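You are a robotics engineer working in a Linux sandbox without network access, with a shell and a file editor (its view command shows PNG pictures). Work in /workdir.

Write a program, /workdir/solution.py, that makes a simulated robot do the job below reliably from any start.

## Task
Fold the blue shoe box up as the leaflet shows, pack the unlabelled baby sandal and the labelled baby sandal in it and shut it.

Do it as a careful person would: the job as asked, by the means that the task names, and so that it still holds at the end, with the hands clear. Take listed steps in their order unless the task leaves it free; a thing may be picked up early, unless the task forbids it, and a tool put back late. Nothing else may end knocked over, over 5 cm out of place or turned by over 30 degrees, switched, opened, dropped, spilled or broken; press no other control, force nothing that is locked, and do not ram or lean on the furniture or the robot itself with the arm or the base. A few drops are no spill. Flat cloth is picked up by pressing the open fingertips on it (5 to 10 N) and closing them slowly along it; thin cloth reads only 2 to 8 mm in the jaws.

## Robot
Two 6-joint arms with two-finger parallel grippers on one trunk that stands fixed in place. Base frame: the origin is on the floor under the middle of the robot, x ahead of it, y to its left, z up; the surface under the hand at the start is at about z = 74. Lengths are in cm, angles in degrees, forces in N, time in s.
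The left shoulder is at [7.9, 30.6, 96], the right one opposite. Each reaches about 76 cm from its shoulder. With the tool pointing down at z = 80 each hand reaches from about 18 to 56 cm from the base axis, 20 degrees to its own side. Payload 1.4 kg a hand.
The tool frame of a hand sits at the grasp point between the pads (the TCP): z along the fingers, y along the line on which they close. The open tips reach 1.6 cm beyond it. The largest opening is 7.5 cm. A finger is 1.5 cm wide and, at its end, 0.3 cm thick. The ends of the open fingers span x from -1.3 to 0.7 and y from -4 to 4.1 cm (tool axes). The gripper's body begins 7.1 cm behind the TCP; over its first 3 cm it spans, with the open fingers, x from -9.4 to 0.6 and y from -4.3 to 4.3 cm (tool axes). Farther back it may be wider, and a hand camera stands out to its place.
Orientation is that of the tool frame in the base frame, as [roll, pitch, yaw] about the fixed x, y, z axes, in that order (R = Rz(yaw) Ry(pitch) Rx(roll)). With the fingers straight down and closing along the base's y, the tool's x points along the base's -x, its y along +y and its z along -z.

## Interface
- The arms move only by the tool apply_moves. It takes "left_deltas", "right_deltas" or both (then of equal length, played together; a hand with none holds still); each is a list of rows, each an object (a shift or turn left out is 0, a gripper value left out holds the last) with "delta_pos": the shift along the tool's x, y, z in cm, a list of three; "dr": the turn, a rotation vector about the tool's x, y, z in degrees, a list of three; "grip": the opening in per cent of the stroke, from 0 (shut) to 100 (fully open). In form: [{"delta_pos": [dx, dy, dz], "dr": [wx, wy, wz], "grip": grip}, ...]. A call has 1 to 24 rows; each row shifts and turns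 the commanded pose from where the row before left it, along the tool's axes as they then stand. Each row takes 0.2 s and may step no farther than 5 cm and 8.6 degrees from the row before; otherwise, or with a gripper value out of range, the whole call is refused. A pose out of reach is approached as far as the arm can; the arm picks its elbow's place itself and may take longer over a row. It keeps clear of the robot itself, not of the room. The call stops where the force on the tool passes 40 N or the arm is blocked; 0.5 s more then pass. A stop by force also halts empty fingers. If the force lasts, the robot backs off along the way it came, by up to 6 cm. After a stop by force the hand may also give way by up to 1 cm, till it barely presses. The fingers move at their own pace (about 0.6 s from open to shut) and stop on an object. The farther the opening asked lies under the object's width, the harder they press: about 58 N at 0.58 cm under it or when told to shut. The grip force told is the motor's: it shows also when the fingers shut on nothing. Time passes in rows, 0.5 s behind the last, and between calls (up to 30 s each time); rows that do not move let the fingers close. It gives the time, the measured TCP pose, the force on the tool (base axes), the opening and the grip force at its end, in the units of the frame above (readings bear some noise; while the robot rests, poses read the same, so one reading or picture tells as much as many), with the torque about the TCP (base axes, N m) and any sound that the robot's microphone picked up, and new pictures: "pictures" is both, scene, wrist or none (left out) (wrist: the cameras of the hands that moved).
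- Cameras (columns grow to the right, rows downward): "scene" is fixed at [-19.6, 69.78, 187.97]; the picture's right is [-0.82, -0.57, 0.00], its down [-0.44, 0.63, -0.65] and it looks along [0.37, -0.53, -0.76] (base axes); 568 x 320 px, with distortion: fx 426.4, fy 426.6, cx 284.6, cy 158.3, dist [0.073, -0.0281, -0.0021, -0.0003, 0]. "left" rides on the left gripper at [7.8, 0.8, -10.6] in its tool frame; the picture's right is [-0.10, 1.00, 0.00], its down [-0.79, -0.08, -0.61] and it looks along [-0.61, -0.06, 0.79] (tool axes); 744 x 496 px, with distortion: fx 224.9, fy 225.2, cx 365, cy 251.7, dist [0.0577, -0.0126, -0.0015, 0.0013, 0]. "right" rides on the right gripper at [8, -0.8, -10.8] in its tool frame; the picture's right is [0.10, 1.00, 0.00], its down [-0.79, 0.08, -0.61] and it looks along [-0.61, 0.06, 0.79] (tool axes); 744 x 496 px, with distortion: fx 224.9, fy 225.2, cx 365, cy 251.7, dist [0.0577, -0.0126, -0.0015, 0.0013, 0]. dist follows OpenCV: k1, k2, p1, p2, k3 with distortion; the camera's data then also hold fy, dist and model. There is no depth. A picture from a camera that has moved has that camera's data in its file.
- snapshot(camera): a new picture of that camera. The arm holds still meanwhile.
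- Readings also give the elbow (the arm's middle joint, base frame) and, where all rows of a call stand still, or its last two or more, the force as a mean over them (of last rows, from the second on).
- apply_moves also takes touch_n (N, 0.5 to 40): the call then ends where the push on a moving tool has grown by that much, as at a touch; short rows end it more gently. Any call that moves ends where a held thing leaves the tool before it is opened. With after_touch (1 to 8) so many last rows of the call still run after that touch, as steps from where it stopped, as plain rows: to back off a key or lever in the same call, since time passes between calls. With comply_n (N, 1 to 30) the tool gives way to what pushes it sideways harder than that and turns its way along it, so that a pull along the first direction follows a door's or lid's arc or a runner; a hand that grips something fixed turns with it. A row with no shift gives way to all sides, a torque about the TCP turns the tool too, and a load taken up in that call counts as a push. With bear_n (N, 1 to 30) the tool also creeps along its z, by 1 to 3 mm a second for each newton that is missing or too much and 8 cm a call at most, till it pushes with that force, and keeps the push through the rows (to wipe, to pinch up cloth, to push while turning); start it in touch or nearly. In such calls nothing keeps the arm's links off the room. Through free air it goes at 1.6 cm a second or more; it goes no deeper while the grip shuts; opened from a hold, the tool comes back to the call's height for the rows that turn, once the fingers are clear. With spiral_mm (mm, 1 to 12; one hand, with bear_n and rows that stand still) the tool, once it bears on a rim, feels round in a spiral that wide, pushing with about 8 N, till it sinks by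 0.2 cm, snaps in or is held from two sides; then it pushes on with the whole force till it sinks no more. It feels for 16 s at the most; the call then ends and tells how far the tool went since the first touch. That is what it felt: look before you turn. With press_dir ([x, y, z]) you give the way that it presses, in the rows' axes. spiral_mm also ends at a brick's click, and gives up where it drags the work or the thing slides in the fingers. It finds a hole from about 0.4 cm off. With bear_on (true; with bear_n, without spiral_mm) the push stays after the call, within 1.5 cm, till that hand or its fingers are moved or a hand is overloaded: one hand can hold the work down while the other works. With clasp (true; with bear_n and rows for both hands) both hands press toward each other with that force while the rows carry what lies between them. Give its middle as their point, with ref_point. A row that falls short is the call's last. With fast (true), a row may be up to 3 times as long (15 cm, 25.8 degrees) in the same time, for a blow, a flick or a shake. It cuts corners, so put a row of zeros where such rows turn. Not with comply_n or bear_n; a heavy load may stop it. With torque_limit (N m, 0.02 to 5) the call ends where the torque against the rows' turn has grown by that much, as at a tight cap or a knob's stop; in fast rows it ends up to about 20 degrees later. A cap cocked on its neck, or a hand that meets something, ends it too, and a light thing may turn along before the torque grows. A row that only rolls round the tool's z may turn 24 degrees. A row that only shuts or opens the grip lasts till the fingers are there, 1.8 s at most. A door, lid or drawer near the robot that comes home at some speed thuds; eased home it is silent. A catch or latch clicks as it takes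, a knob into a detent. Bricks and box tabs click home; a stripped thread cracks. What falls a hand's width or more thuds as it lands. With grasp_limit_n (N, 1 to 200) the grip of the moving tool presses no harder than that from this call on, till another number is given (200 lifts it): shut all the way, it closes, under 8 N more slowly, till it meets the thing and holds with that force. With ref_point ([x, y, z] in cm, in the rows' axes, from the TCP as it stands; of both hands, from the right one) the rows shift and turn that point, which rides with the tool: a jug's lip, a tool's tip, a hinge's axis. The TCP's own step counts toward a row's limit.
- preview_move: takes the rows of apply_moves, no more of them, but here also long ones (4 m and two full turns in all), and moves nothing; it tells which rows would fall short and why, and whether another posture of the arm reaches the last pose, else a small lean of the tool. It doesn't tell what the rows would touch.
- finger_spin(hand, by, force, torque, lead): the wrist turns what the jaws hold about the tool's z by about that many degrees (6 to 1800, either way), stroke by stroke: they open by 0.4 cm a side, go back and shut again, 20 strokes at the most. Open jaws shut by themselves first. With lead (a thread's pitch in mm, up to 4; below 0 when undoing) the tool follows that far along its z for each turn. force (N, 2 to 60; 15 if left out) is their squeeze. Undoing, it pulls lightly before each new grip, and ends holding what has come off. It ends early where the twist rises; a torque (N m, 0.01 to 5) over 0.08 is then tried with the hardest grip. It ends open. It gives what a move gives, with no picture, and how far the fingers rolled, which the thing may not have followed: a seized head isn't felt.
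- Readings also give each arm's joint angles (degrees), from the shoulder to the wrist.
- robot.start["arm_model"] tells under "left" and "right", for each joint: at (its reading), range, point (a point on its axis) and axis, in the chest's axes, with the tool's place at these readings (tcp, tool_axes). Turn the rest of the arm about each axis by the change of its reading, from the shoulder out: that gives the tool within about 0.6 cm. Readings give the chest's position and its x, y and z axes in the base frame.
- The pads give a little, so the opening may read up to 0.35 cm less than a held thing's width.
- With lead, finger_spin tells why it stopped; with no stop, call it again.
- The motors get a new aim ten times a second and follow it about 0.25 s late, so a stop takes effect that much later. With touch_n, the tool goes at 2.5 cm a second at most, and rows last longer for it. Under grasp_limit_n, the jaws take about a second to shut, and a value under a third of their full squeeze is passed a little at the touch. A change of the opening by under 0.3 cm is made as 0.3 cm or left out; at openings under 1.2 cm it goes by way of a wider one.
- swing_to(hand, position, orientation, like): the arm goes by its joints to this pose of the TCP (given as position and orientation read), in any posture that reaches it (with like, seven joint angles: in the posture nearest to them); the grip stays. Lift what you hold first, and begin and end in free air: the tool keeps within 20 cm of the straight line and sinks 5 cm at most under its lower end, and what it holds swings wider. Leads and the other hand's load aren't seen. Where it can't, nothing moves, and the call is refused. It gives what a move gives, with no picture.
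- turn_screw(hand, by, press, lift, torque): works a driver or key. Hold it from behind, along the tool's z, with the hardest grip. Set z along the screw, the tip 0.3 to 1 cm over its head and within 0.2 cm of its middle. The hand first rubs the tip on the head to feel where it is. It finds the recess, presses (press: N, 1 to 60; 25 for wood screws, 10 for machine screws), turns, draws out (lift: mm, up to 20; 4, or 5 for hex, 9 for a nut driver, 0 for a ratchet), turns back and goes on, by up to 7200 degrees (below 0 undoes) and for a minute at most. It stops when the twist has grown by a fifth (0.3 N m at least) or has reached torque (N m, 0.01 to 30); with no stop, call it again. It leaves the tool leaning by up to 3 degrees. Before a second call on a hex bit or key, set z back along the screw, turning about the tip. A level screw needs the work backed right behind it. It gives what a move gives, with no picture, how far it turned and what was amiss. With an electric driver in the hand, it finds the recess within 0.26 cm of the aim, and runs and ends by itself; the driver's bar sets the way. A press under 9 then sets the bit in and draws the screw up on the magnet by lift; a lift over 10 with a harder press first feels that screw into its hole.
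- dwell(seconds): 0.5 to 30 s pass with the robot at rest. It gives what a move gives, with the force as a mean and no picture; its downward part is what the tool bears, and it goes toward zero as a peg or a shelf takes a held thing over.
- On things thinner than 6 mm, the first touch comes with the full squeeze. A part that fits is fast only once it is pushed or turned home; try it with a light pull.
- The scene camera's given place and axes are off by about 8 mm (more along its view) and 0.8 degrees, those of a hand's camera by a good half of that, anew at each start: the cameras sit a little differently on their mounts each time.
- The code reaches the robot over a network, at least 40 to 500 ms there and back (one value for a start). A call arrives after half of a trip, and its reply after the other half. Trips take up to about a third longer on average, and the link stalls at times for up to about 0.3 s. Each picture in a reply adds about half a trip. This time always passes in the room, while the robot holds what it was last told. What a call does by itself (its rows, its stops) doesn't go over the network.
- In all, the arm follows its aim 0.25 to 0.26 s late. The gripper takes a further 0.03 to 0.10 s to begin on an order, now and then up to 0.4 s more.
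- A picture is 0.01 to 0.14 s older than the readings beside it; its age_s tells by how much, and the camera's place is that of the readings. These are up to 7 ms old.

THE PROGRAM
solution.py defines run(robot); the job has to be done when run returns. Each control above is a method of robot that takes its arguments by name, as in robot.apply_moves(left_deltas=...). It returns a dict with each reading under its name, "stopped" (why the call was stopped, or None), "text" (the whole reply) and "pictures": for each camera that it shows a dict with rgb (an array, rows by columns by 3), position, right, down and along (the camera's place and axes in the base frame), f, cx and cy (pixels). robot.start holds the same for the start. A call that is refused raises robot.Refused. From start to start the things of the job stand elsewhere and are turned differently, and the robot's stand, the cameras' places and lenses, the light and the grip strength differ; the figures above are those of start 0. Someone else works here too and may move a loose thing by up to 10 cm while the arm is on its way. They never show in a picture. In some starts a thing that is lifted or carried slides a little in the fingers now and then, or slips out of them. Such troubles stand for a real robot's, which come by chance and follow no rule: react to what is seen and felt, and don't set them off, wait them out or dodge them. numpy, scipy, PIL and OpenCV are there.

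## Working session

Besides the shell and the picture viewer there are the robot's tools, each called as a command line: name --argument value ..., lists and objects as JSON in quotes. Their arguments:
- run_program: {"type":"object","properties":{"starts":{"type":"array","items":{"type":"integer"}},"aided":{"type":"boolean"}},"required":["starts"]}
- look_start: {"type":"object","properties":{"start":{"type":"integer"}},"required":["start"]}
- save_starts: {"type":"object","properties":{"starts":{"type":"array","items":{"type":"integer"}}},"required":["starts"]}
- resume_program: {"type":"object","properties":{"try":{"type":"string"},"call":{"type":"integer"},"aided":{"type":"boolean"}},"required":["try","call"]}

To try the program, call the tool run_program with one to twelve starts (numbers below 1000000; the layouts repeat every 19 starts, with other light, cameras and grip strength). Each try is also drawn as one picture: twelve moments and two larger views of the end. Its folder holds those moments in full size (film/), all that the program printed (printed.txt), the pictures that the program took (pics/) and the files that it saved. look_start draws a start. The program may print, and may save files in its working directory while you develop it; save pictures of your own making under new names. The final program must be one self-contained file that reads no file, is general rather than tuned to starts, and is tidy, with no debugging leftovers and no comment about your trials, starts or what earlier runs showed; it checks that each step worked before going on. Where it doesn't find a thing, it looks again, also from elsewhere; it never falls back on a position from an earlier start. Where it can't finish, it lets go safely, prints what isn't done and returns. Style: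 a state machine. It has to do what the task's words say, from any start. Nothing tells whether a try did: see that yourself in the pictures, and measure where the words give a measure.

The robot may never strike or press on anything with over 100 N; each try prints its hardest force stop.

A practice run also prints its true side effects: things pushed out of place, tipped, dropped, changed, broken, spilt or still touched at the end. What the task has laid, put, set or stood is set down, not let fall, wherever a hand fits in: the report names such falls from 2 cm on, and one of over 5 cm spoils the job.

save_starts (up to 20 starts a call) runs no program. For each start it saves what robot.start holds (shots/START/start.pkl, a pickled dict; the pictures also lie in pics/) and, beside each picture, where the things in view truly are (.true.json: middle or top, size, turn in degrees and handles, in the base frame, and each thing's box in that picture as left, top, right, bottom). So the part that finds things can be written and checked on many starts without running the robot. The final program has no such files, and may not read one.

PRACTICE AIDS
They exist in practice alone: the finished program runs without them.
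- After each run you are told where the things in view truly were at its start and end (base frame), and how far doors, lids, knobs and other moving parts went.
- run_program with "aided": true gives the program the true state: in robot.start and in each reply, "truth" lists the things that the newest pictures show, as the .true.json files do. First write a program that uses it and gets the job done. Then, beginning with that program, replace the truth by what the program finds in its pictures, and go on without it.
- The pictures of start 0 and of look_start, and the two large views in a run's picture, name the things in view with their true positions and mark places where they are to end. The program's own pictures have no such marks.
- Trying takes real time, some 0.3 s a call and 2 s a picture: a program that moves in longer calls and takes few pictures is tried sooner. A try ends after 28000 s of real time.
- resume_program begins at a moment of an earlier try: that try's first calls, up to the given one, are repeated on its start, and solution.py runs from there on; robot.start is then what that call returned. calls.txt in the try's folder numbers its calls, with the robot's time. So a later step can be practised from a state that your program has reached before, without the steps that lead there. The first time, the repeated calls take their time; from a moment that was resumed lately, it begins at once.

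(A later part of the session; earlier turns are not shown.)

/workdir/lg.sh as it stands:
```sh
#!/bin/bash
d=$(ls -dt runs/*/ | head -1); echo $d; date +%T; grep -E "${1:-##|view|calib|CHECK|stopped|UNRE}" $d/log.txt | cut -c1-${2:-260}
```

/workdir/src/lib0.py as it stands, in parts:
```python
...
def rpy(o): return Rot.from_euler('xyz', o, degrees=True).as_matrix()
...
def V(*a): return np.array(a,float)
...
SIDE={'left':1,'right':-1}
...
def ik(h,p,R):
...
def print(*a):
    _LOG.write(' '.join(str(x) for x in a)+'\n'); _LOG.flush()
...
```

```bash
cd /workdir && ./lg.sh '##|stopped|UNRE|reach' 220; cat src/lib0.py; cat src/cal0.py
```

```text
runs/021_start15/
23:51:30
## 16 56.5 tip (15.1 -6.3 1.4) lag (-7.0 -0.2 -0.2) (35.9 -11.9 74.1 2.0 0.0) RS=13 
## 45 58.3 tip (8.9 -6.5 3.4) lag (-0.3 0.1 0.1) (35.8 -11.9 74.1 2.0 0.0) RS=2 
## 16 65.4 tip (15.1 -6.0 1.6) lag (-6.9 -0.5 -0.3) (35.7 -12.0 74.1 1.0 0.0) RS=16 
## 45 67.2 tip (13.7 -6.0 4.2) lag (-5.2 -0.5 -0.6) (35.7 -12.0 74.1 1.0 0.0) RS=42 
## off 69.1 tip (16.7 -6.0 1.6) lag (0.0 0.0 -0.5) (35.7 -12.0 74.1 1.0 0.0) RS=16 
## cycle 97 () [94.1] rest 51.4
## cycle 97 () [101.0] rest 54.2
## cycle 97 () [101.0] rest 55.6
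## cycle 97 (5,) [101.1, 101.2] rest 60.2
## cycle 97 (30,) [100.8, 100.8] rest 59.3
## cycle 97 (30, 30) [100.8, 101.3, 101.3] rest 59.9
## cycle 137 () [135.6] rest 75.9
## cycle 137 (30,) [136.0, 136.0] rest 80.8
## reverse 72.0 rest 72.0
## reverse 56.6 rest 64.6
## reverse 39.8 rest 62.3
## reverse 27.8 rest 51.2
import numpy as np, cv2, pickle, time, json
from scipy.spatial.transform import Rotation as Rot
np.set_printoptions(precision=2, suppress=True, linewidth=170)
def rpy(o): return Rot.from_euler('xyz', o, degrees=True).as_matrix()
def rv(axis, deg):
    a=np.array(axis,float); return Rot.from_rotvec(a/np.linalg.norm(a)*np.radians(deg)).as_matrix()
def rx(d):
    c,s=np.cos(np.radians(d)),np.sin(np.radians(d)); return np.array([[1,0,0],[0,c,-s],[0,s,c]])
def ry(d):
    c,s=np.cos(np.radians(d)),np.sin(np.radians(d)); return np.array([[c,0,s],[0,1,0],[-s,0,c]])
def rz(d):
    c,s=np.cos(np.radians(d)),np.sin(np.radians(d)); return np.array([[c,-s,0],[s,c,0],[0,0,1]])
def V(*a): return np.array(a,float)
def unit(v): v=np.asarray(v,float); return v/np.linalg.norm(v)
DOWN=np.diag([-1.,1,-1])
SIDE={'left':1,'right':-1}
LO=V(-148,-88,2,-88,-88,-118); HI=V(148,118,175,88,88,118)
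L1=26.4; L2=np.hypot(24.5,6); A2=np.degrees(np.arctan2(6,24.5)); TOOL=V(4.4,0,16.63)
def joints(h,r):
    q=r[h+'_joint angles']; s=SIDE[h]
    return V(-s*q[0],q[1],q[3],q[4],s*(q[5]-90),s*q[6])
def fk(h,q,full=False):
    R=rz(q[0]); p0=V(6,30*SIDE[h],96)+R@V(2,0,0)
    R=R@ry(q[1]); p1=p0+R@V(0,0,L1)
    R=R@ry(q[2]-90); p2=p1+R@V(24.5,0,6)
    R=R@ry(q[3]-90); p3=p2+R@V(0,0,-7.4)
    R=R@rx(q[4])@rz(q[5])@DOWN; p=p3+R@TOOL
    return (p,R,[p0,p1,p2,p3]) if full else (p,R)
def ik(h,p,R):
    W=p-R@TOOL-V(6,30*SIDE[h],96)
    psi=np.degrees(np.arctan2(W[1],W[0])); M=rz(-psi)@R@DOWN
    phi=np.degrees(np.arcsin(np.clip(-M[1,2],-1,1))); th=np.degrees(np.arctan2(M[0,2],M[2,2])); rho=np.degrees(np.arctan2(M[1,0],M[1,1]))
    u=np.hypot(W[0],W[1])-2+7.4*np.sin(np.radians(th)); v=W[2]+7.4*np.cos(np.radians(th)); d=np.hypot(u,v)
    c=(d*d-L1*L1-L2*L2)/(2*L1*L2)
    bend=np.degrees(np.arccos(np.clip(c,-1,1)))
    q2=np.degrees(np.arctan2(u,v)-np.arctan2(L2*np.sin(np.radians(bend)),L1+L2*np.cos(np.radians(bend))))
    q4=bend+A2
    return V(psi,q2,q4,th+180-q2-q4,phi,rho)
def margin(q): return min((q-LO).min(),(HI-q).min(),q[2]-A2-12)
def ang(Ra,Rb): return np.degrees(np.arccos(np.clip((np.trace(Ra.T@Rb)-1)/2,-1,1)))
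def tool(z,x):
    z=unit(z); x=unit(V(*x)-z*np.dot(z,x)); return np.column_stack([x,np.cross(z,x),z])
class R2:
    def __init__(s, robot):
        s.r=robot; s.last=robot.start; s.log=[]
        s.cmd={h:s.meas(h) for h in SIDE}
    def meas(s,h): return np.array(s.last[h+'_position'],float), rpy(s.last[h+'_orientation'])
    def swing(s,h,p,R):
        s.last=s.r.swing_to(hand=h,position=list(map(float,p)),orientation=list(Rot.from_matrix(R).as_euler('xyz',degrees=True)))
        s.cmd[h]=(V(*p),R); s.show('swing',[h])
    def path(s,h,t,n,joint):
        p0,R0=s.cmd[h]; p1,R1=t
        if joint:
            a,b=ik(h,p0,R0),ik(h,p1,R1); return [fk(h,a+(b-a)*(i+1)/n) for i in range(n)]
        w=Rot.from_matrix(R0.T@R1).as_rotvec()
        return [(p0+(p1-p0)*(i+1)/n,R0@Rot.from_rotvec(w*(i+1)/n).as_matrix()) for i in range(n)]
    def go(s,step=3.0,astep=6.0,joint=False,**kw):
        tg={h:kw.pop(h) for h in SIDE if h in kw}
        n=1
        for h,t in tg.items():
            t=tg[h]=(np.array(t[0],float),t[1] if t[1] is not None else s.cmd[h][1])
            P=[s.cmd[h]]+s.path(h,t,10,joint)
            n=max(n,int(np.ceil(max(max(np.linalg.norm(a[0]-b[0])/step,ang(a[1],b[1])/astep) for a,b in zip(P,P[1:]))*10)))
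        return s.follow({h:s.path(h,t,n,joint) for h,t in tg.items()},**kw)
    def follow(s,paths,hold=0,grip=None,pictures=None,tag='',**kw):
        rows={}
        Q={h:[s.cmd[h]]+list(P) for h,P in paths.items()}; paths={h:[] for h in Q}
        for i in range(len(next(iter(Q.values())))-1):
            n=int(max(max(np.linalg.norm(P[i][0]-P[i+1][0])/4.8,ang(P[i][1],P[i+1][1])/8.4) for P in Q.values()))+1
            for h,P in Q.items():
                w=Rot.from_matrix(P[i][1].T@P[i+1][1]).as_rotvec()
                paths[h]+=[(P[i][0]+(P[i+1][0]-P[i][0])*(k+1)/n,P[i][1]@Rot.from_rotvec(w*(k+1)/n).as_matrix()) for k in range(n)]
        for h,P in paths.items():
            P=paths[h]=list(P)+[P[-1]]*hold
            m=min(margin(ik(h,*a)) for a in P)
            if m<0: print('UNREACHABLE',tag,h,m,ik(h,*P[-1])); raise RuntimeError('reach')
            Q=[s.cmd[h]]+P
            rows[h]=[{'delta_pos':list(a[1].T@(b[0]-a[0])),'dr':list(np.degrees(Rot.from_matrix(a[1].T@b[1]).as_rotvec()))} for a,b in zip(Q,Q[1:])]
            if grip is not None:
                g=grip.get(h) if isinstance(grip,dict) else grip
                if g is not None: rows[h][0]['grip']=g
            N=len(P)
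        for i in range(0,N,24):
            a={h+'_deltas':r[i:i+24] for h,r in rows.items()}
            if pictures and i+24>=N: a['pictures']=pictures
            s.last=s.r.apply_moves(**a,**kw)
            if s.last['stopped'] or any('reach' in k for k in s.last): break
        for h in paths: s.cmd[h]=paths[h][-1]
        s.show(tag,paths)
        if s.last['stopped'] or any('reach' in k for k in s.last):
            for h in paths: s.cmd[h]=s.meas(h)
        s.last['tag']=tag; s.last['cmd']=dict(s.cmd); s.log.append(s.last)
        return s.last
    def show(s,tag,hs):
        for h in hs:
            p,R=s.meas(h)
            print(tag,h,'t',s.last['time'],'cmd',s.cmd[h][0],'err',p-s.cmd[h][0],np.degrees(Rot.from_matrix(R@s.cmd[h][1].T).as_rotvec()),'F',s.last[h+'_contact_force'],'w',s.last[h+'_width'],'q',joints(h,s.last).round(0),s.last['stopped'] or '',[k for k in s.last if 'reach' in k or 'short' in k] or '')
    def snap(s,cam,tag=''):
        r=s.r.snapshot(camera=cam); r['tag']=tag; s.log.append(r); return r
def angles(r):
    return {t['name'].replace('blue shoe box ',''):t['now'] for t in r.get('truth',[]) if 'now' in t and 'shoe' in t['name']}
def thing(r,name):
    for t in r['truth']:
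        if t['name']==name: return t
_LOG=open('log.txt','w')
def print(*a):
    _LOG.write(' '.join(str(x) for x in a)+'\n'); _LOG.flush()
def P(h,p,yaw,tilt,roll=0): return {h:(V(*p),rz(yaw)@ry(-tilt)@rz(roll)@DOWN)}
from scipy.optimize import least_squares
CARD=0.17
APEX=V(0.7,0.15,1.45)
def rotvec(d): return Rot.from_rotvec(np.radians(d)).as_matrix()
def turn_of(R): return np.degrees(Rot.from_matrix(R).as_rotvec())
def read_q(h,r): return ik(h,V(*r[h+'_position']),rpy(r[h+'_orientation']))
class Calib:
    def __init__(s,start):
        s.lens={}; s.x={h:np.zeros(12) for h in SIDE}; s.views=[]; s.places=[]; s.tips={h:None for h in SIDE}; s.bright={h:None for h in SIDE}; s.table=74.0
        for h in SIDE:
            c=cam_of(start['pictures'][h]); p,R=V(*start[h+'_position']),rpy(start[h+'_orientation'])
            s.lens[h]=dict(c,p=R.T@(c['p']-p),R=R.T@c['R'])
    def mount(s,h,x):
        c=s.lens[h]; return dict(c,p=c['p']+x[6:9],R=rotvec(x[9:12])@c['R'])
    def camera(s,h,q,x=None):
        x=s.x[h] if x is None else x
        p,R=fk(h,q+x[:6]); c=s.mount(h,x); return dict(c,p=p+R@c['p'],R=R@c['R'])
    def add(s,h,r):
        rgb=r['pictures'][h]['rgb']; q=read_q(h,r); pl=s.places[-1]; R=rz(pl[2]); O=V(pl[0],pl[1],s.table+CARD)
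        c=s.camera(h,q); X,N,_=outline_points(HALF)
        c2,inf=fit_cam(rgb,dict(c,p=R.T@(c['p']-O),R=R.T@c['R']),X,N)
        if r[h+'_width']>7.4: s.bright[h]=rgb.max(2) if s.bright[h] is None else np.maximum(s.bright[h],rgb.max(2))
        ok=inf['n']>70 and inf['rms']<0.9
        print('view',h,inf['n'],round(inf['rms'],2),inf['d'])
        if ok:
            W=np.linalg.inv(np.linalg.cholesky(4*np.linalg.inv(inf['H'])+np.diag(V(.15,.15,.12,.25,.25,.17)**2)))
            s.views.append((h,q,len(s.places)-1,c2['p'],c2['R'],W))
        return ok
    def apexes(s): return np.array([APEX*V(1,k,1)+V(0,k*3.75,0) for k in (1,-1)])
    def solve(s):
        for h in SIDE:
            if s.bright[h] is not None:
                t=[find_tip(s.bright[h],u) for u in project(s.lens[h],s.apexes())]
                s.tips[h]=None if t[0] is None or t[1] is None else np.array(t)
        prior=V(1.2,3,3,3.5,2,3.5,.45,.45,.45,.45,.45,.45)
        def res(z):
            x={'left':z[:12],'right':z[12:24]}; table=z[24]; pl=z[25:].reshape(-1,3)
            o=[x['left']/prior,x['right']/prior,[(table-74)/.3],((pl-s.places)/V(10,10,30)).ravel()]
            for h in SIDE:
                if s.tips[h] is not None: o.append((project(s.mount(h,x[h]),s.apexes())-s.tips[h]).ravel()/.4)
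            for h,q,k,p,R,W in s.views:
                c=s.camera(h,q,x[h]); B=rz(pl[k,2])
                o.append(W@np.concatenate([B.T@(c['p']-V(pl[k,0],pl[k,1],table+CARD))-p,turn_of(B.T@c['R']@R.T)]))
            return np.concatenate(o)
        z=least_squares(res,np.concatenate([s.x['left'],s.x['right'],[s.table],np.ravel(s.places)]),loss='soft_l1',f_scale=2,max_nfev=15)
        cost=z.cost; z=z.x
        s.x={'left':z[:12],'right':z[12:24]}; s.table=z[24]; s.places=list(z[25:].reshape(-1,3))
        print('calib',round(cost),len(s.views),'L',s.x['left'],'R',s.x['right'],round(s.table,2),s.places[-1],[s.tips[h] is not None for h in SIDE])
TIP=V(0.4,0,1.6)
def tipL(w): return V(0.4,w/2+.1,1.6)
def tipR(w): return V(0.4,-w/2-.1,1.6)
STIFF=V(80,80,80,10,10,10)
def jac(h,q,pt):
    f=lambda q:(lambda p,R:p+R@pt)(*fk(h,q)); a=f(q)
    return np.column_stack([(f(q+1e-3*v)-a)/100/np.radians(1e-3) for v in np.eye(6)])
class R3(R2):
    """targets are true poses"""
    def setup(s,cal): s.cal=cal; s.fix={h:np.zeros(3) for h in SIDE}
    def to_cmd(s,h,p,R,F=None,pt=TIP):
        q=ik(h,p-s.fix[h],R)
        if F is not None: q=q+np.degrees(jac(h,q,pt).T@F/STIFF)
        return fk(h,q-s.cal.x[h][:6])
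    def to_true(s,h,p,R):
        p,R=fk(h,ik(h,p,R)+s.cal.x[h][:6]); return p+s.fix[h],R
    def now(s,h,pt=TIP):
        p,R=s.to_true(h,*s.meas(h)); return p+R@pt
    def aim(s,h,pt=TIP):
        p,R=s.to_true(h,*s.cmd[h]); return p+R@pt
    def to(s,h,p,R=None,pt=TIP,F=None,**kw):
        R=s.to_true(h,*s.cmd[h])[1] if R is None else R
        return s.go(**{h:s.to_cmd(h,p-R@pt,R,F,pt)},**kw)
    def via(s,h,pts,pt=TIP,**kw):
        return s.follow({h:[s.to_cmd(h,a[0]-a[1]@pt,a[1],a[2] if len(a)>2 else None,pt) for a in pts]},**kw)
def natural(h,p,tilt=0,lean=0,roll=0):
    psi=np.degrees(np.arctan2(p[1]-30*SIDE[h],p[0]-6)); return rz(psi)@ry(-tilt)@rx(lean)@rz(roll)@DOWN
def survey(m,cal):
    pl=cal.places[-1]; B=rz(pl[2]); O=V(pl[0],pl[1],74)
    for h in SIDE:
        for y,z,tilt,roll in ((8,19,5,0),(8,12,20,60),(0,10,10,-60),(16,10,0,10)):
            p=O+B@V(0,y,z); v=p-V(6,30*SIDE[h],0); v[2]=0; p=p+unit(v)*7
            while margin(ik(h,p-natural(h,p,tilt,0,roll)@TIP,natural(h,p,tilt,0,roll)))<7 or p[0]>54: p=p-unit(v)
            r=m.to(h,p,natural(h,p,tilt,0,roll),joint=True,hold=2,pictures='wrist',step=4.5,astep=8,grip=100,tag='survey'); cal.add(h,r)
        m.to(h,V(30,38*SIDE[h],94),DOWN,joint=True,step=4.5,astep=8)
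    cal.solve()
def checkpoint(m,name,**extra):
    pickle.dump(dict(cmd=m.cmd,cal=m.cal.__dict__|{'bright':{h:None for h in SIDE}},fix=m.fix,time=m.last['time'],**extra),open(name+'.ck','wb')); print('CHECKPOINT',name,m.last['time'])
def begin(robot):
    m=R3(robot)
    if STATE:
        import base64; d=pickle.loads(base64.b64decode(STATE)); cal=Calib.__new__(Calib); cal.__dict__.update(d['cal']); m.setup(cal); m.cmd=d['cmd']; m.fix=d['fix']; m.extra=d
    else:
        cal=Calib(robot.start); m.setup(cal)
        b=thing(robot.start,'blue shoe box'); cal.places.append(V(*b['centre'][:2],b['yaw']))
        for h in SIDE: m.swing(h,V(30,38*SIDE[h],95),DOWN)
        survey(m,cal); checkpoint(m,'survey')
    return m
class Exp:
    def __init__(s,m,dz=.2):
        s.m=m; pl=m.cal.places[-1]; s.B=rz(pl[2]); s.O=V(pl[0],pl[1],m.cal.table+dz); b=thing(m.last,'blue shoe box')
        s.off=getattr(m,'extra',{}).get('off'); s.off=V(pl[0]-b['centre'][0],pl[1]-b['centre'][1],pl[2]-b['yaw']) if s.off is None else s.off; s.sync()
    def sync(s):
        b=thing(s.m.last,'blue shoe box')
        if b: s.O[:2]=V(*b['centre'][:2])+s.off[:2]; s.B=rz(b['yaw']+s.off[2])
    def W(s,*a): return s.O+s.B@V(*a)
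    def loc(s,p): return s.B.T@(p-s.O)
    def st(s,tag,h='right',pt=TIP):
        m=s.m; b=thing(m.last,'blue shoe box')
        f=lambda v:'('+' '.join(f'{x:.1f}' for x in v)+')'
        ab=lambda k:''.join(w[0] for w in k.split()).upper()
        print('##',tag,m.last['time'],'tip',f(s.loc(m.now(h,pt))),'lag',f(s.B.T@(m.aim(h,pt)-m.now(h,pt))),b and f(b['centre']+[b['yaw'],b['tilt']]),' '.join(f'{ab(k)}={v:.0f}' for k,v in sorted(angles(m.last).items()) if abs(v)>1.4),*[str(m.last[k])[-90:] for k in m.last if 'reach' in k],m.last['stopped'] or '',*[l for l in m.last.get('text','').split('\n') if 'sound' in l or 'click' in l])
def run(robot):
    m=begin(robot)
    try: main(robot,m,Exp(m))
    finally: pickle.dump([{k:v for k,v in r.items() if k!='pictures'} for r in m.log],open('log.pkl','wb'))
```

```bash
cd /workdir && cat src/cam0.py src/fit0.py src/geo0.py mk.py dry.py lg.sh mont.py dev.py tr.py
```

```text
def cam_of(p):
    return dict(p=V(*p['position']),R=np.column_stack([p['right'],p['down'],p['along']]),K=np.array([[p['f'],0,p['cx']],[0,p.get('fy',p['f']),p['cy']],[0,0,1.]]),d=np.array(p.get('dist',np.zeros(5)),float))
def project(c,X):
    X=np.asarray(X,float); Y=(X-c['p'])@c['R']; z=np.maximum(Y[...,2],1e-3); x=Y[...,0]/z; y=Y[...,1]/z
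    r2=np.minimum(x*x+y*y,4.5); k1,k2,p1,p2,k3=c['d']; g=1+r2*(k1+r2*(k2+r2*k3))
    u=x*g+2*p1*x*y+p2*(r2+2*x*x); v=y*g+p1*(r2+2*y*y)+2*p2*x*y
    return np.stack([u*c['K'][0,0]+c['K'][0,2],v*c['K'][1,1]+c['K'][1,2]],-1)
def rays(c,uv):
    uv=np.asarray(uv,float).reshape(-1,1,2)
    n=cv2.undistortPointsIter(uv,c['K'],c['d'],None,None,(3,30,1e-7)).reshape(-1,2)
    return np.column_stack([n,np.ones(len(n))])@c['R'].T
def on_plane(c,uv,z):
    d=rays(c,uv); return c['p']+d*((z-c['p'][2])/d[:,2])[:,None]
def warp(img,c,O,ex,ey,w,h):
    gx,gy=np.meshgrid(np.arange(w),np.arange(h)); X=O+gx[...,None]*ex+gy[...,None]*ey
    uv=project(c,X).astype(np.float32)
    return cv2.remap(img,uv[...,0],uv[...,1],cv2.INTER_CUBIC)
HALF=[(0,-22.75),(3.0,-22.75),(3.05,-22.92),(6.25,-22.92),(6.3,-22.75),(8.0,-22.75),(8.35,-16.3),(8.35,-15.7),(8.6,-15.7),(8.6,-14.76),(14.35,-14.76),(15.2,-12.95),(15.2,-8.8),(15.3,-8.7),(15.3,8.7),(15.2,8.8),(15.2,12.95),(14.35,14.76),(8.6,14.76),(8.6,15.7),(8.23,15.7),(8.23,16.15),(9.4,16.45),(10.6,17.3),(11.8,18.6),(13.0,20.4),(14.2,22.7),(14.2,30.2),(8.23,32.6),(8.23,33),(7.9,33),(6.7,38.9),(0,38.9)]
def outline_points(half,step=0.6,minlen=1.2):
    P=np.array(half,float); X=[];N=[];I=[]
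    for i,(a,b) in enumerate(zip(P,P[1:])):
        L=np.linalg.norm(b-a)
        if L<minlen: continue
        t=(b-a)/L
        for s in np.linspace(0.4,L-0.4,max(int(L/step),2)):
            for m in (1,-1):
                X.append([m*(a+t*s)[0],(a+t*s)[1],0]); N.append([m*t[1],-t[0],0]); I.append(i)
    return np.array(X),np.array(N),np.array(I)
def blue_level(rgb):
    f=rgb.astype(np.float32); return f[...,2]-f[...,0], (f[...,2]-f[...,0])/(f[...,2]+f[...,0]+12)
def sample(img,uv):
    uv=uv.astype(np.float32); return cv2.remap(img,uv[...,0],uv[...,1],cv2.INTER_LINEAR,borderMode=cv2.BORDER_CONSTANT,borderValue=np.nan)
def find_edges(lv,c,X,N,reach):
    lin,rat=lv
    u=project(c,X); T=np.cross(N,[0,0,1.]); t=project(c,X+0.05*T)-u; o=project(c,X+0.05*N)-u
    n=np.column_stack([t[:,1],-t[:,0]]); n/=np.linalg.norm(n,axis=1,keepdims=True)+1e-9; n*=np.sign((n*o).sum(1))[:,None]
    s=np.arange(-reach-4,reach+4.01,0.5); pts=u[:,None]+s[None,:,None]*n[:,None]
    a=sample(lin,pts); b=sample(rat,pts); k=6
    ok=(b[:,:-2*k]>0.25)&(b[:,2*k:]<-0.15)
    g=np.where(ok,a[:,k-2:-k-2]-a[:,k+2:-k+2],0); g=np.nan_to_num(g)*np.exp(-0.5*(s[k:-k]/(reach*0.8))**2)
    j=g.argmax(1); r=np.arange(len(j)); good=(g[r,j]>8)&(((X-c['p'])@c['R'])[:,2]>3)
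    w=a[r[:,None],j[:,None]+np.arange(2*k+1)]
    frac=np.clip((w-w[:,-1:])/(w[:,:1]-w[:,-1:]+1e-6),0,1)
    pos=s[j]+0.5*(frac.sum(1)-0.5)
    good&=np.isfinite(pos)
    return u+n*np.nan_to_num(pos)[:,None],n,good
def moved(c,d,about=None):
    Q=Rot.from_rotvec(np.radians(d[3:6])).as_matrix(); about=c['p'] if about is None else about
    return dict(c,p=about+Q@(c['p']-about)+d[:3],R=Q@c['R'])
def fit_cam(rgb,c,X,N,reaches=(40,30,20,14,8,5,3,3),prior=V(3,3,3,8,8,8)):
    lv=blue_level(rgb); c0=c; d=np.zeros(6)
    for reach in reaches:
        c=moved(c0,d)
        Xs=X.copy(); Xs[:,2]-=0.1*(((c['p']-X)*N).sum(1)>0)
        e,n,g=find_edges(lv,c,Xs,N,reach)
        def res(d): return ((project(moved(c0,d),Xs[g])-e[g])*n[g]).sum(1)
        for it in range(4):
            r=res(d); J=np.column_stack([(res(d+1e-3*v)-r)/1e-3 for v in np.eye(6)])
            sc=max(reach/5,0.6); w=1/(1+(r/sc)**2)/sc**2
            H=J.T@(J*w[:,None])+np.diag(1/prior**2)
            d=d-np.linalg.solve(H,J.T@(w*r)+d/prior**2)
    r=res(d)
    return moved(c0,d),dict(n=int(g.sum()),rms=np.sqrt(np.mean(np.minimum(r**2,4))),d=d,sd=np.sqrt(np.diag(np.linalg.inv(H))),e=e,g=g,H=H)
def find_tip(bright,guess):
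    x0,y0=int(guess[0])-24,int(guess[1])-24
    w=cv2.resize(cv2.GaussianBlur(bright[y0:y0+48,x0:x0+48].astype(np.float32),(0,0),0.6),None,fx=4,fy=4,interpolation=cv2.INTER_CUBIC)
    dark=np.percentile(w[-24:],12); back=cv2.dilate(cv2.medianBlur(np.clip(w,0,255).astype(np.uint8),9),np.ones((25,25))).astype(float)
    mask=(w<dark+np.maximum(0.5*(back-dark),14)).astype(np.uint8)
    n,lab,st,_=cv2.connectedComponentsWithStats(mask)
    ks=[k for k in range(1,n) if st[k,1]+st[k,3]==192 and st[k,4]>500]
    if not ks: return None
    k=max(ks,key=lambda k:st[k,4]); top=st[k,1]
    if not 8<top<160: return None
    ys,xs=np.nonzero(lab[top+4:top+24]==k)
    if not 200<len(xs)<900: return None
    return V(x0+(xs.mean()+.5)/4-.5,y0+top/4-.5)
from scipy.spatial import ConvexHull
def boxpts(x,y,z): return np.array([[a,b,c] for a in x for b in y for c in z],float)
def cyl(a,b,r,n=10):
    a,b=V(*a),V(*b); d=unit(b-a); u=unit(np.cross(d,[.3,.5,.8])); v=np.cross(d,u)
    return np.array([e+r*(np.cos(t)*u+np.sin(t)*v) for e in (a,b) for t in np.arange(n)*2*np.pi/n])
def finger_parts(w):
    out=[]
    for s in (1,-1):
        lower=[(.6,0,1.6),(-.7,0,1.6),(.6,.3,1.6),(-.7,.3,1.6),(.6,0,-3.2),(.6,1.7,-3.2),(-4.8,0,-3.2),(-4.8,1.7,-3.2)]
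        upper=[(.6,0,-3.2),(.6,1.7,-3.2),(-4.8,0,-3.2),(-4.8,1.7,-3.2),(.6,0,-6.3),(.6,2.5,-6.3),(-9.6,0,-6.3),(-9.6,2.5,-6.3),(-9.6,0,-5.7),(-9.6,2.5,-5.7)]
        out+=[(np.array(P)+V(0,w/2,0))*V(1,s,1) for P in (lower,upper)]
    return out
def hand_parts(h,w):
    k=SIDE[h]
    return finger_parts(w)+[boxpts((-9.6,.6),(-4.5,4.5),(-8,-6.3)),cyl((-4.4,0,-8),(-4.4,0,-19.5),3),boxpts((-9.2,-7),(-2.5,2.5),(-10,-8)),
        boxpts((-2,9),(.8*k-.4,.8*k+.4),(-12.2,-11.4)),boxpts((7,11.5),(.8*k-2.3,.8*k+2.3),(-14,-9.5))]
def arm_parts(h,p,R,w):
    q=ik(h,p,R); P=fk(h,q,True)[2]; A=rz(q[0])@ry(q[1]+q[2]+q[3]-180)
    return [X@R.T+p for X in hand_parts(h,w)]+[cyl(P[3]+A@V(3,0,0),P[3]+A@V(8.5,0,0),2.9),cyl(P[2]-A@V(0,4,0),P[2]+A@V(0,4,0),3.2),cyl(P[2],P[3]+A@V(5,0,0),2.5),cyl(P[1],P[2],3)]
def draw_parts(im,c,parts,col=(0,255,255),sc=1):
    for X in parts:
        H=ConvexHull(X)
        for i,(s,nb) in enumerate(zip(H.simplices,H.neighbors)):
            for k in range(3):
                if H.equations[i,:3]@H.equations[nb[k],:3]<.999:
                    a,b=X[s[(k+1)%3]],X[s[(k+2)%3]]; P=a+np.linspace(0,1,8)[:,None]*(b-a)
                    if ((P-c['p'])@c['R'][:,2]).min()>1: cv2.polylines(im,[np.round((project(c,P)+.5)*sc-.5).astype(np.int32)],False,col,1,cv2.LINE_AA)
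from scipy.spatial import cKDTree
def skin(X,step=.7):
    H=ConvexHull(X); out=[]
    for s in H.simplices:
        a,b,c=X[s]; n=int(max(np.linalg.norm(b-a),np.linalg.norm(c-a),np.linalg.norm(c-b))/step)+1
        out+=[a+(b-a)*i/n+(c-a)*j/n for i in range(n+1) for j in range(n+1-i)]
    out=np.array(out); return out[np.unique(np.round(out/step*1.5),axis=0,return_index=True)[1]]
_SK={}
PART=['f1lo','f1up','f2lo','f2up','plate','cyl','bump','stalk','cam','phi','q5','link','fore']
def arm_skin(h,p,R,w):
    key=(h,round(w,1))
    if key not in _SK:
        S=[skin(X) for X in hand_parts(h,w)]; _SK[key]=(np.vstack(S),np.concatenate([[i]*len(s) for i,s in enumerate(S)]))
    if 'arm' not in _SK: _SK['arm']=[skin(X,1) for X in (cyl((3,0,-7.4),(9.2,0,-7.4),3),cyl((0,-4,0),(0,4,0),3.2),cyl((0,0,0),(5,0,-7.4),2.5),cyl((0,0,0),(-24.5,0,-6),3))]
    q=ik(h,p,R); P=fk(h,q,True)[2]; A=rz(q[0])@ry(q[1]+q[2]+q[3]-180); F=rz(q[0])@ry(q[1]+q[2]-90)
    S=[X@(A if i<3 else F).T+P[2] for i,X in enumerate(_SK['arm'])]
    return np.vstack([_SK[key][0]@R.T+p]+S),np.concatenate([_SK[key][1]]+[[9+i]*len(s) for i,s in enumerate(S)])
def gap(a,b):
    d,j=cKDTree(a[0]).query(b[0],distance_upper_bound=9); i=d.argmin()
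    return (round(d[i],1),PART[a[1][j[i]]],PART[b[1][i]]) if d[i]<9 else (9,'','')
import sys,base64,pickle,re
exp=sys.argv[1]; state='None'
if len(sys.argv)>2:
    run,name=sys.argv[2:4]; b=open(f'runs/{run}/{name}.ck','rb').read(); state=repr(base64.b64encode(b).decode()); t=pickle.loads(b)['time']
    print([l.strip() for l in open(f'runs/{run}/calls.txt') if abs(float(l.split()[1])-t)<0.06])
open('solution.py','w').write(''.join(open(f'src/{f}.py').read() for f in ('lib0','cam0','fit0','cal0'))+f'STATE={state}\n'+open(f'src/{exp}.py').read())
import sys,os,pickle,numpy as np,copy
from scipy.spatial.transform import Rotation as Rot
os.makedirs('/tmp/dry',exist_ok=True); src=open('/workdir/solution.py').read(); os.chdir('/tmp/dry')
G={}; exec(src,G); st=int(sys.argv[1]) if len(sys.argv)>1 else 15
sys.path.insert(0,'/workdir'); from tr import truth
os.chdir('/tmp'); import dev as D; os.chdir('/tmp/dry'); G['true_of']=lambda h,p,R:(p,R)
class Mock:
    class Refused(Exception): pass
    def __init__(s):
        s.start=pickle.load(open(f'/workdir/shots/{st}/start.pkl','rb')); s.start['truth']=list(truth(st).values()); s.t=0; s.n=0
        s.P={h:(np.array(s.start[h+'_position']),G['rpy'](s.start[h+'_orientation'])) for h in ('left','right')}; s.w={'left':7.5,'right':7.5}
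        if G.get('STATE'):
            import base64; s.P=dict(pickle.loads(base64.b64decode(G['STATE']))['cmd']); s.start=s.reply()
    def reply(s):
        r=dict(s.start); s.t+=.6; s.n+=1; r['time']=round(s.t,1)
        for h,(p,R) in s.P.items():
            r[h+'_position']=list(p); r[h+'_orientation']=list(Rot.from_matrix(R).as_euler('xyz',degrees=True)); r[h+'_width']=s.w[h]
            q=G['ik'](h,p,R); k=G['SIDE'][h]; r[h+'_joint angles']=[-k*q[0],q[1],0,q[2],q[3],90+k*q[4],k*q[5]]
        return r
    def swing_to(s,hand,position,orientation): s.P[hand]=(np.array(position),G['rpy'](orientation)); return s.reply()
    def preview_move(s,**k): return {'text':''}
    def snapshot(s,camera): return s.reply()
    def dwell(s,seconds): return s.reply()
    def apply_moves(s,**k):
        for h in s.P:
            rows=k.get(h+'_deltas',[]); assert len(rows)<=24
            for r in rows:
                p,R=s.P[h]; d=np.array(r.get('delta_pos',[0,0,0.])); w=np.array(r.get('dr',[0,0,0.]))
                assert np.linalg.norm(d)<=5 and np.linalg.norm(w)<=8.6,(d,w)
                s.P[h]=(p+R@d,R@Rot.from_rotvec(np.radians(w)).as_matrix()); s.w[h]=r.get('grip',s.w[h]/.075)*.075
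        g=D.gap(*[D.arm_skin(h,*G['true_of'](h,*s.P[h]),s.w[h]) for h in s.P])
        if g[0]<1.5: print('CLOSE call',s.n,round(s.t+.6,1),g)
        s.t+=.2*max(len(k.get(h+'_deltas',[])) for h in s.P)
        return s.reply()
import warnings; warnings.simplefilter('ignore')
m=Mock()
try: G['run'](m); print('dry ok',m.n,'calls',round(m.t),'s')
except Exception:
    import traceback; print(traceback.format_exc()[-700:]); print(open('log.txt').read()[-300:])
#!/bin/bash
d=$(ls -dt runs/*/ | head -1); echo $d; date +%T; grep -E "${1:-##|view|calib|CHECK|stopped|UNRE}" $d/log.txt | cut -c1-${2:-260}
import cv2, numpy as np,glob,sys,os
# mont.py [run|-] cols scale crop(x0,y0,x1,y1|-) files-substrings...
run=sys.argv[1]; run=max(glob.glob('runs/*/'),key=os.path.getmtime) if run=='-' else f'runs/{run}/'
cols=int(sys.argv[2]); sc=float(sys.argv[3]); crop=None if sys.argv[4]=='-' else list(map(int,sys.argv[4].split(',')))
F=sorted(f for f in glob.glob(run+'pics/*.png') if not os.path.basename(f).startswith('000'))
sel=[]
for a in sys.argv[5:]:
    if ':' in a:
        k,i,j=a.split(':'); sel+=[f for f in F if k in os.path.basename(f)][int(i) if i else None:int(j) if j else None]
    else: sel+=[f for f in F if a in os.path.basename(f)]
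ims=[]
for f in sel:
    im=cv2.imread(f)
    if 'scene' in f: im=cv2.resize(im,(744,419),interpolation=cv2.INTER_CUBIC); im=np.vstack([im,np.zeros((77,744,3),np.uint8)])
    else: im=cv2.rotate(im,cv2.ROTATE_180)
    if crop: im=im[crop[1]:crop[3],crop[0]:crop[2]]
    im=(255*(im/255.)**0.8).astype(np.uint8)
    im=cv2.resize(im,None,fx=sc,fy=sc,interpolation=cv2.INTER_AREA if sc<1 else cv2.INTER_CUBIC); cv2.putText(im,os.path.basename(f)[:-4],(4,14),0,.5,(0,255,255),1); ims.append(im)
while len(ims)%cols: ims.append(ims[0]*0)
cv2.imwrite('v/a.png',np.vstack([np.hstack(ims[i:i+cols]) for i in range(0,len(ims),cols)]))
def _load(*names):
    for f in names: exec(open(f'/workdir/src/{f}.py').read().split('\n_LOG=')[0],globals())
_load('lib0','cam0','fit0')
from scipy.optimize import least_squares
from tr import truth
YAW=[16.11,20.29,162.32,18.34,29.19,9.3,-27.7,25.69,35.79,-7.92,31.99,13.72,-8.57,-8.93,-3.43,2.29,23.7,-27.79,24.37]
exec(open('/workdir/src/geo0.py').read())
import json,glob,pickle,numpy as np
def truth(i):
    T={}
    for f in glob.glob(f'/workdir/shots/{i}/pics/*.true.json'):
        for t in json.load(open(f))['things']:
            T.setdefault(t['name'],t)
    return T
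if __name__=='__main__':
  for i in range(19):
    T=truth(i); d=pickle.load(open(f'shots/{i}/start.pkl','rb'))
    b=T.get('blue shoe box'); 
    print(i,'box',b['centre'],b['size'],b['yaw'],'|',[(T[n]['centre'],T[n]['yaw'],T[n]['size']) if n in T else None for n in ('unlabelled baby sandal','labelled baby sandal')], d['left_position'],d['right_position'],d['chest position'])
  names=set()
  for i in range(19): names|=set(truth(i))
  print(names)
  for i in (1,4,8):
    T=truth(i); b=T['blue shoe box']; c=np.array(b['centre']); a=np.radians(b['yaw']); R=np.array([[np.cos(a),-np.sin(a),0],[np.sin(a),np.cos(a),0],[0,0,1]])
    print(i)
    for n,t in T.items():
        if 'pivot' in t: print(n,'c',((np.array(t['centre'])-c)@R).round(2),'p',((np.array(t['pivot'])-c)@R).round(2),'ax',(np.array(t['axis'])@R).round(2),'h',((np.array(t['handles'])-c)@R).round(2) if 'handles' in t else '',t['shut_open'])
        elif 'sandal' not in n and 'shirt' not in n: print(t)
```

```bash
cd /workdir && cat > t6.py <<'E'
from dev import *
import glob
for f in ['runs/008_start15/log.pkl','runs/021_start15/log.pkl']:
    try: L=pickle.load(open(f,'rb'))
    except Exception as x: print(x); continue
    prev=None
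    for r in L[:26]:
        if 'cmd' not in r: continue
        for h in SIDE:
            qc=ik(h,*r['cmd'][h]); qm=ik(h,V(*r[h+'_position']),rpy(r[h+'_orientation']))
            if prev is not None:
                d=qc-ik(h,*prev['cmd'][h])
                if abs(d).max()>1: print(h[0],r['tag'][:3],'dq',d.round(0),'err',(qm-qc).round(2),'p',(V(*r[h+'_position'])-r['cmd'][h][0]).round(1))
        prev=r
E
python3 t6.py | cut -c1-150; python3 -c "
import pickle
r=pickle.load(open('/workdir/runs/021_start15/log.pkl','rb'))[-1]
print(r.keys()); print(r['text'][:900])"
```

```text
[Errno 2] No such file or directory: 'runs/008_start15/log.pkl'
r  dq [-0.  3.  2. -5. -0. -0.] err [-0.21 -0.56 -0.4   0.55  0.07  0.26] p [ 0.2 -0.1  0.6]
r  dq [ 1. -2.  7.  9.  2. -0.] err [ -0.85  -1.15  -2.73 -11.15  -1.93   0.29] p [6.8 0.5 0.9]
r  dq [ 0. -3.  0.  2.  0. -0.] err [ -0.94  -0.22  -2.58 -11.53  -1.93   0.37] p [6.5 0.4 0.2]
r  dq [ 0. -6.  5. -3. -1. -0.] err [-0.06  0.1  -0.06 -0.65 -0.36  0.11] p [ 0.3 -0.1 -0.1]
r  dq [ -1.   7. -14.  -4.  -1.   1.] err [ 0.01 -0.06 -0.36  0.55  0.23  0.04] p [-0.   0.1  0.2]
r  dq [ 0.  3.  2. -5. -0. -0.] err [ 0.08 -0.59 -0.25  0.51  0.16 -0.04] p [0.1 0.1 0.6]
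r  dq [ 1. -2.  7.  9.  2. -0.] err [ -0.59  -1.57  -1.92 -12.23  -1.61   0.05] p [6.9 0.9 0.9]
r  dq [ 0. -3.  0.  2.  0. -0.] err [ -0.67  -1.18  -1.19 -12.76  -1.63   0.12] p [6.5 0.7 0.3]
r  dq [ 0. -6.  5. -3. -1. -0.] err [-0.57 -0.87 -1.36 -8.88 -1.02 -0.05] p [4.8 0.6 0.6]
r  dq [ -1.  10. -15.  -5.  -1.   1.] err [ 0.1  -0.59 -0.06  0.59 -0.37 -0.33] p [-0.  -0.   0.5]
r  dq [  2. -23.  34.  -7.   0.  -2.] err [-0.23 -0.98 -0.78 -3.54 -0.24  0.09] p [2.2 0.4 0.8]
r  dq [ -2.  10. -15.   1.  -0.   1.] err [-0.05 -1.08 -0.19 -1.35 -0.39 -0.09] p [1.  0.1 0.9]
r  dq [  2. -10.  15.  -1.   0.  -1.] err [-0.11 -0.58 -0.38 -2.88 -0.32 -0.08] p [1.6 0.3 0.4]
r  dq [ -2.  10. -15.   1.  -0.   1.] err [ 0.1  -0.74 -0.45 -0.85 -0.68 -0.17] p [0.9 0.1 0.7]
r  dq [  2. -10.  15.  -1.   0.  -1.] err [-0.04 -0.42 -0.44 -2.9  -0.22 -0.25] p [1.6 0.4 0.3]
r  dq [ -2.  10. -15.   1.  -0.   1.] err [ 0.17 -1.11  0.04 -1.11 -0.53 -0.33] p [0.8 0.2 0.8]
r  dq [  2. -10.  15.  -1.   0.  -1.] err [-0.07 -0.14 -0.75 -2.72  0.05 -0.03] p [1.6 0.5 0.3]
r  dq [ -2.  10. -15.   1.  -0.   1.] err [ 0.18 -0.8   0.12 -0.74 -0.26 -0.37] p [0.4 0.2 0.5]
r  dq [  2. -10.  15.  -1.   0.  -1.] err [-0.24  0.4  -0.67 -3.28  0.17 -0.06] p [ 1.7  0.4 -0.1]
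r  dq [ -2.  10. -15.   1.  -0.   1.] err [ 0.17 -0.32 -0.53 -0.36 -0.32 -0.37] p [0.5 0.2 0.4]
r  dq [  2. -10.  15.  -1.   0.  -1.] err [-0.27  0.18 -0.38 -3.46  0.25 -0.03] p [ 1.6  0.4 -0.1]
r  dq [ -2.  10. -15.   1.  -0.   1.] err [ 0.18 -0.8  -0.08 -0.33 -0.33 -0.47] p [0.4 0.2 0.6]
r  dq [  3. -14.  25.  -8.  -0.  -2.] err [-0.38  0.09 -1.58 -1.56 -0.58  0.13] p [1.8 0.1 0.4]
r  dq [ -2.   9. -20.   8.  -0.   2.] err [ 0.04 -0.48 -0.1  -0.03 -0.67 -0.26] p [ 0.2 -0.1  0.4]
r  dq [ 2. -9. 20. -8.  0. -2.] err [-0.37 -0.48 -0.88 -1.99 -0.22  0.33] p [1.6 0.2 0.5]
dict_keys(['stopped', 'text', 'time', 'left_position', 'left_orientation', 'left_contact_force', 'left_mean force', 'left_ft_torque', 'left_width', 'left_grip_force', 'left_joint angles', 'left_elbow', 'right_position', 'right_orientation', 'right_contact_force', 'right_mean force', 'right_ft_torque', 'right_width', 'right_grip_force', 'right_joint angles', 'right_elbow', "right joints allow a turn about the tool's z of", 'chest position', 'chest axes', 'truth', 'tag', 'cmd'])
time: 279.8
left_position: [31.26, -10.17, 76.85]
left_orientation: [-179.8, 31.9, 121.7]
left_contact_force: [-1.0, 0.8, 17.1]
left_mean force: [-1.45, 0.34, 16.49]
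left_ft_torque: [0.13, -0.06, -0.06]
left_width: 7.5
left_grip_force: 0.2
left_joint angles: [57.7, 40.9, 0.0, 103.4, 3.8, 89.5, -0.5]
left_elbow: [16.31, 13.7, 116.0]
right_position: [42.06, -18.15, 80.44]
right_orientation: [179.4, 6.9, -177.0]
right_contact_force: [2.1, -0.4, -0.3]
right_mean force: [3.33, 0.83, -0.35]
right_ft_torque: [0.04, -0.01, 0.01]
right_width: 0.0
right_grip_force: 41.1
right_joint angles: [17.1, 35.9, 0.0, 97.8, 39.5, 91.1, 14.0]
right_elbow: [22.7, -24.9, 117.39]
right joints allow a turn about the tool's z of: [100.0, -140.0]
chest position: [-0.0, -0.01, 96.0]
chest axes: [[1.0, 0.0, 0.0002], [0.0, 1.0, 0.0], [-0.0002, 0.0, 1.0]]
```

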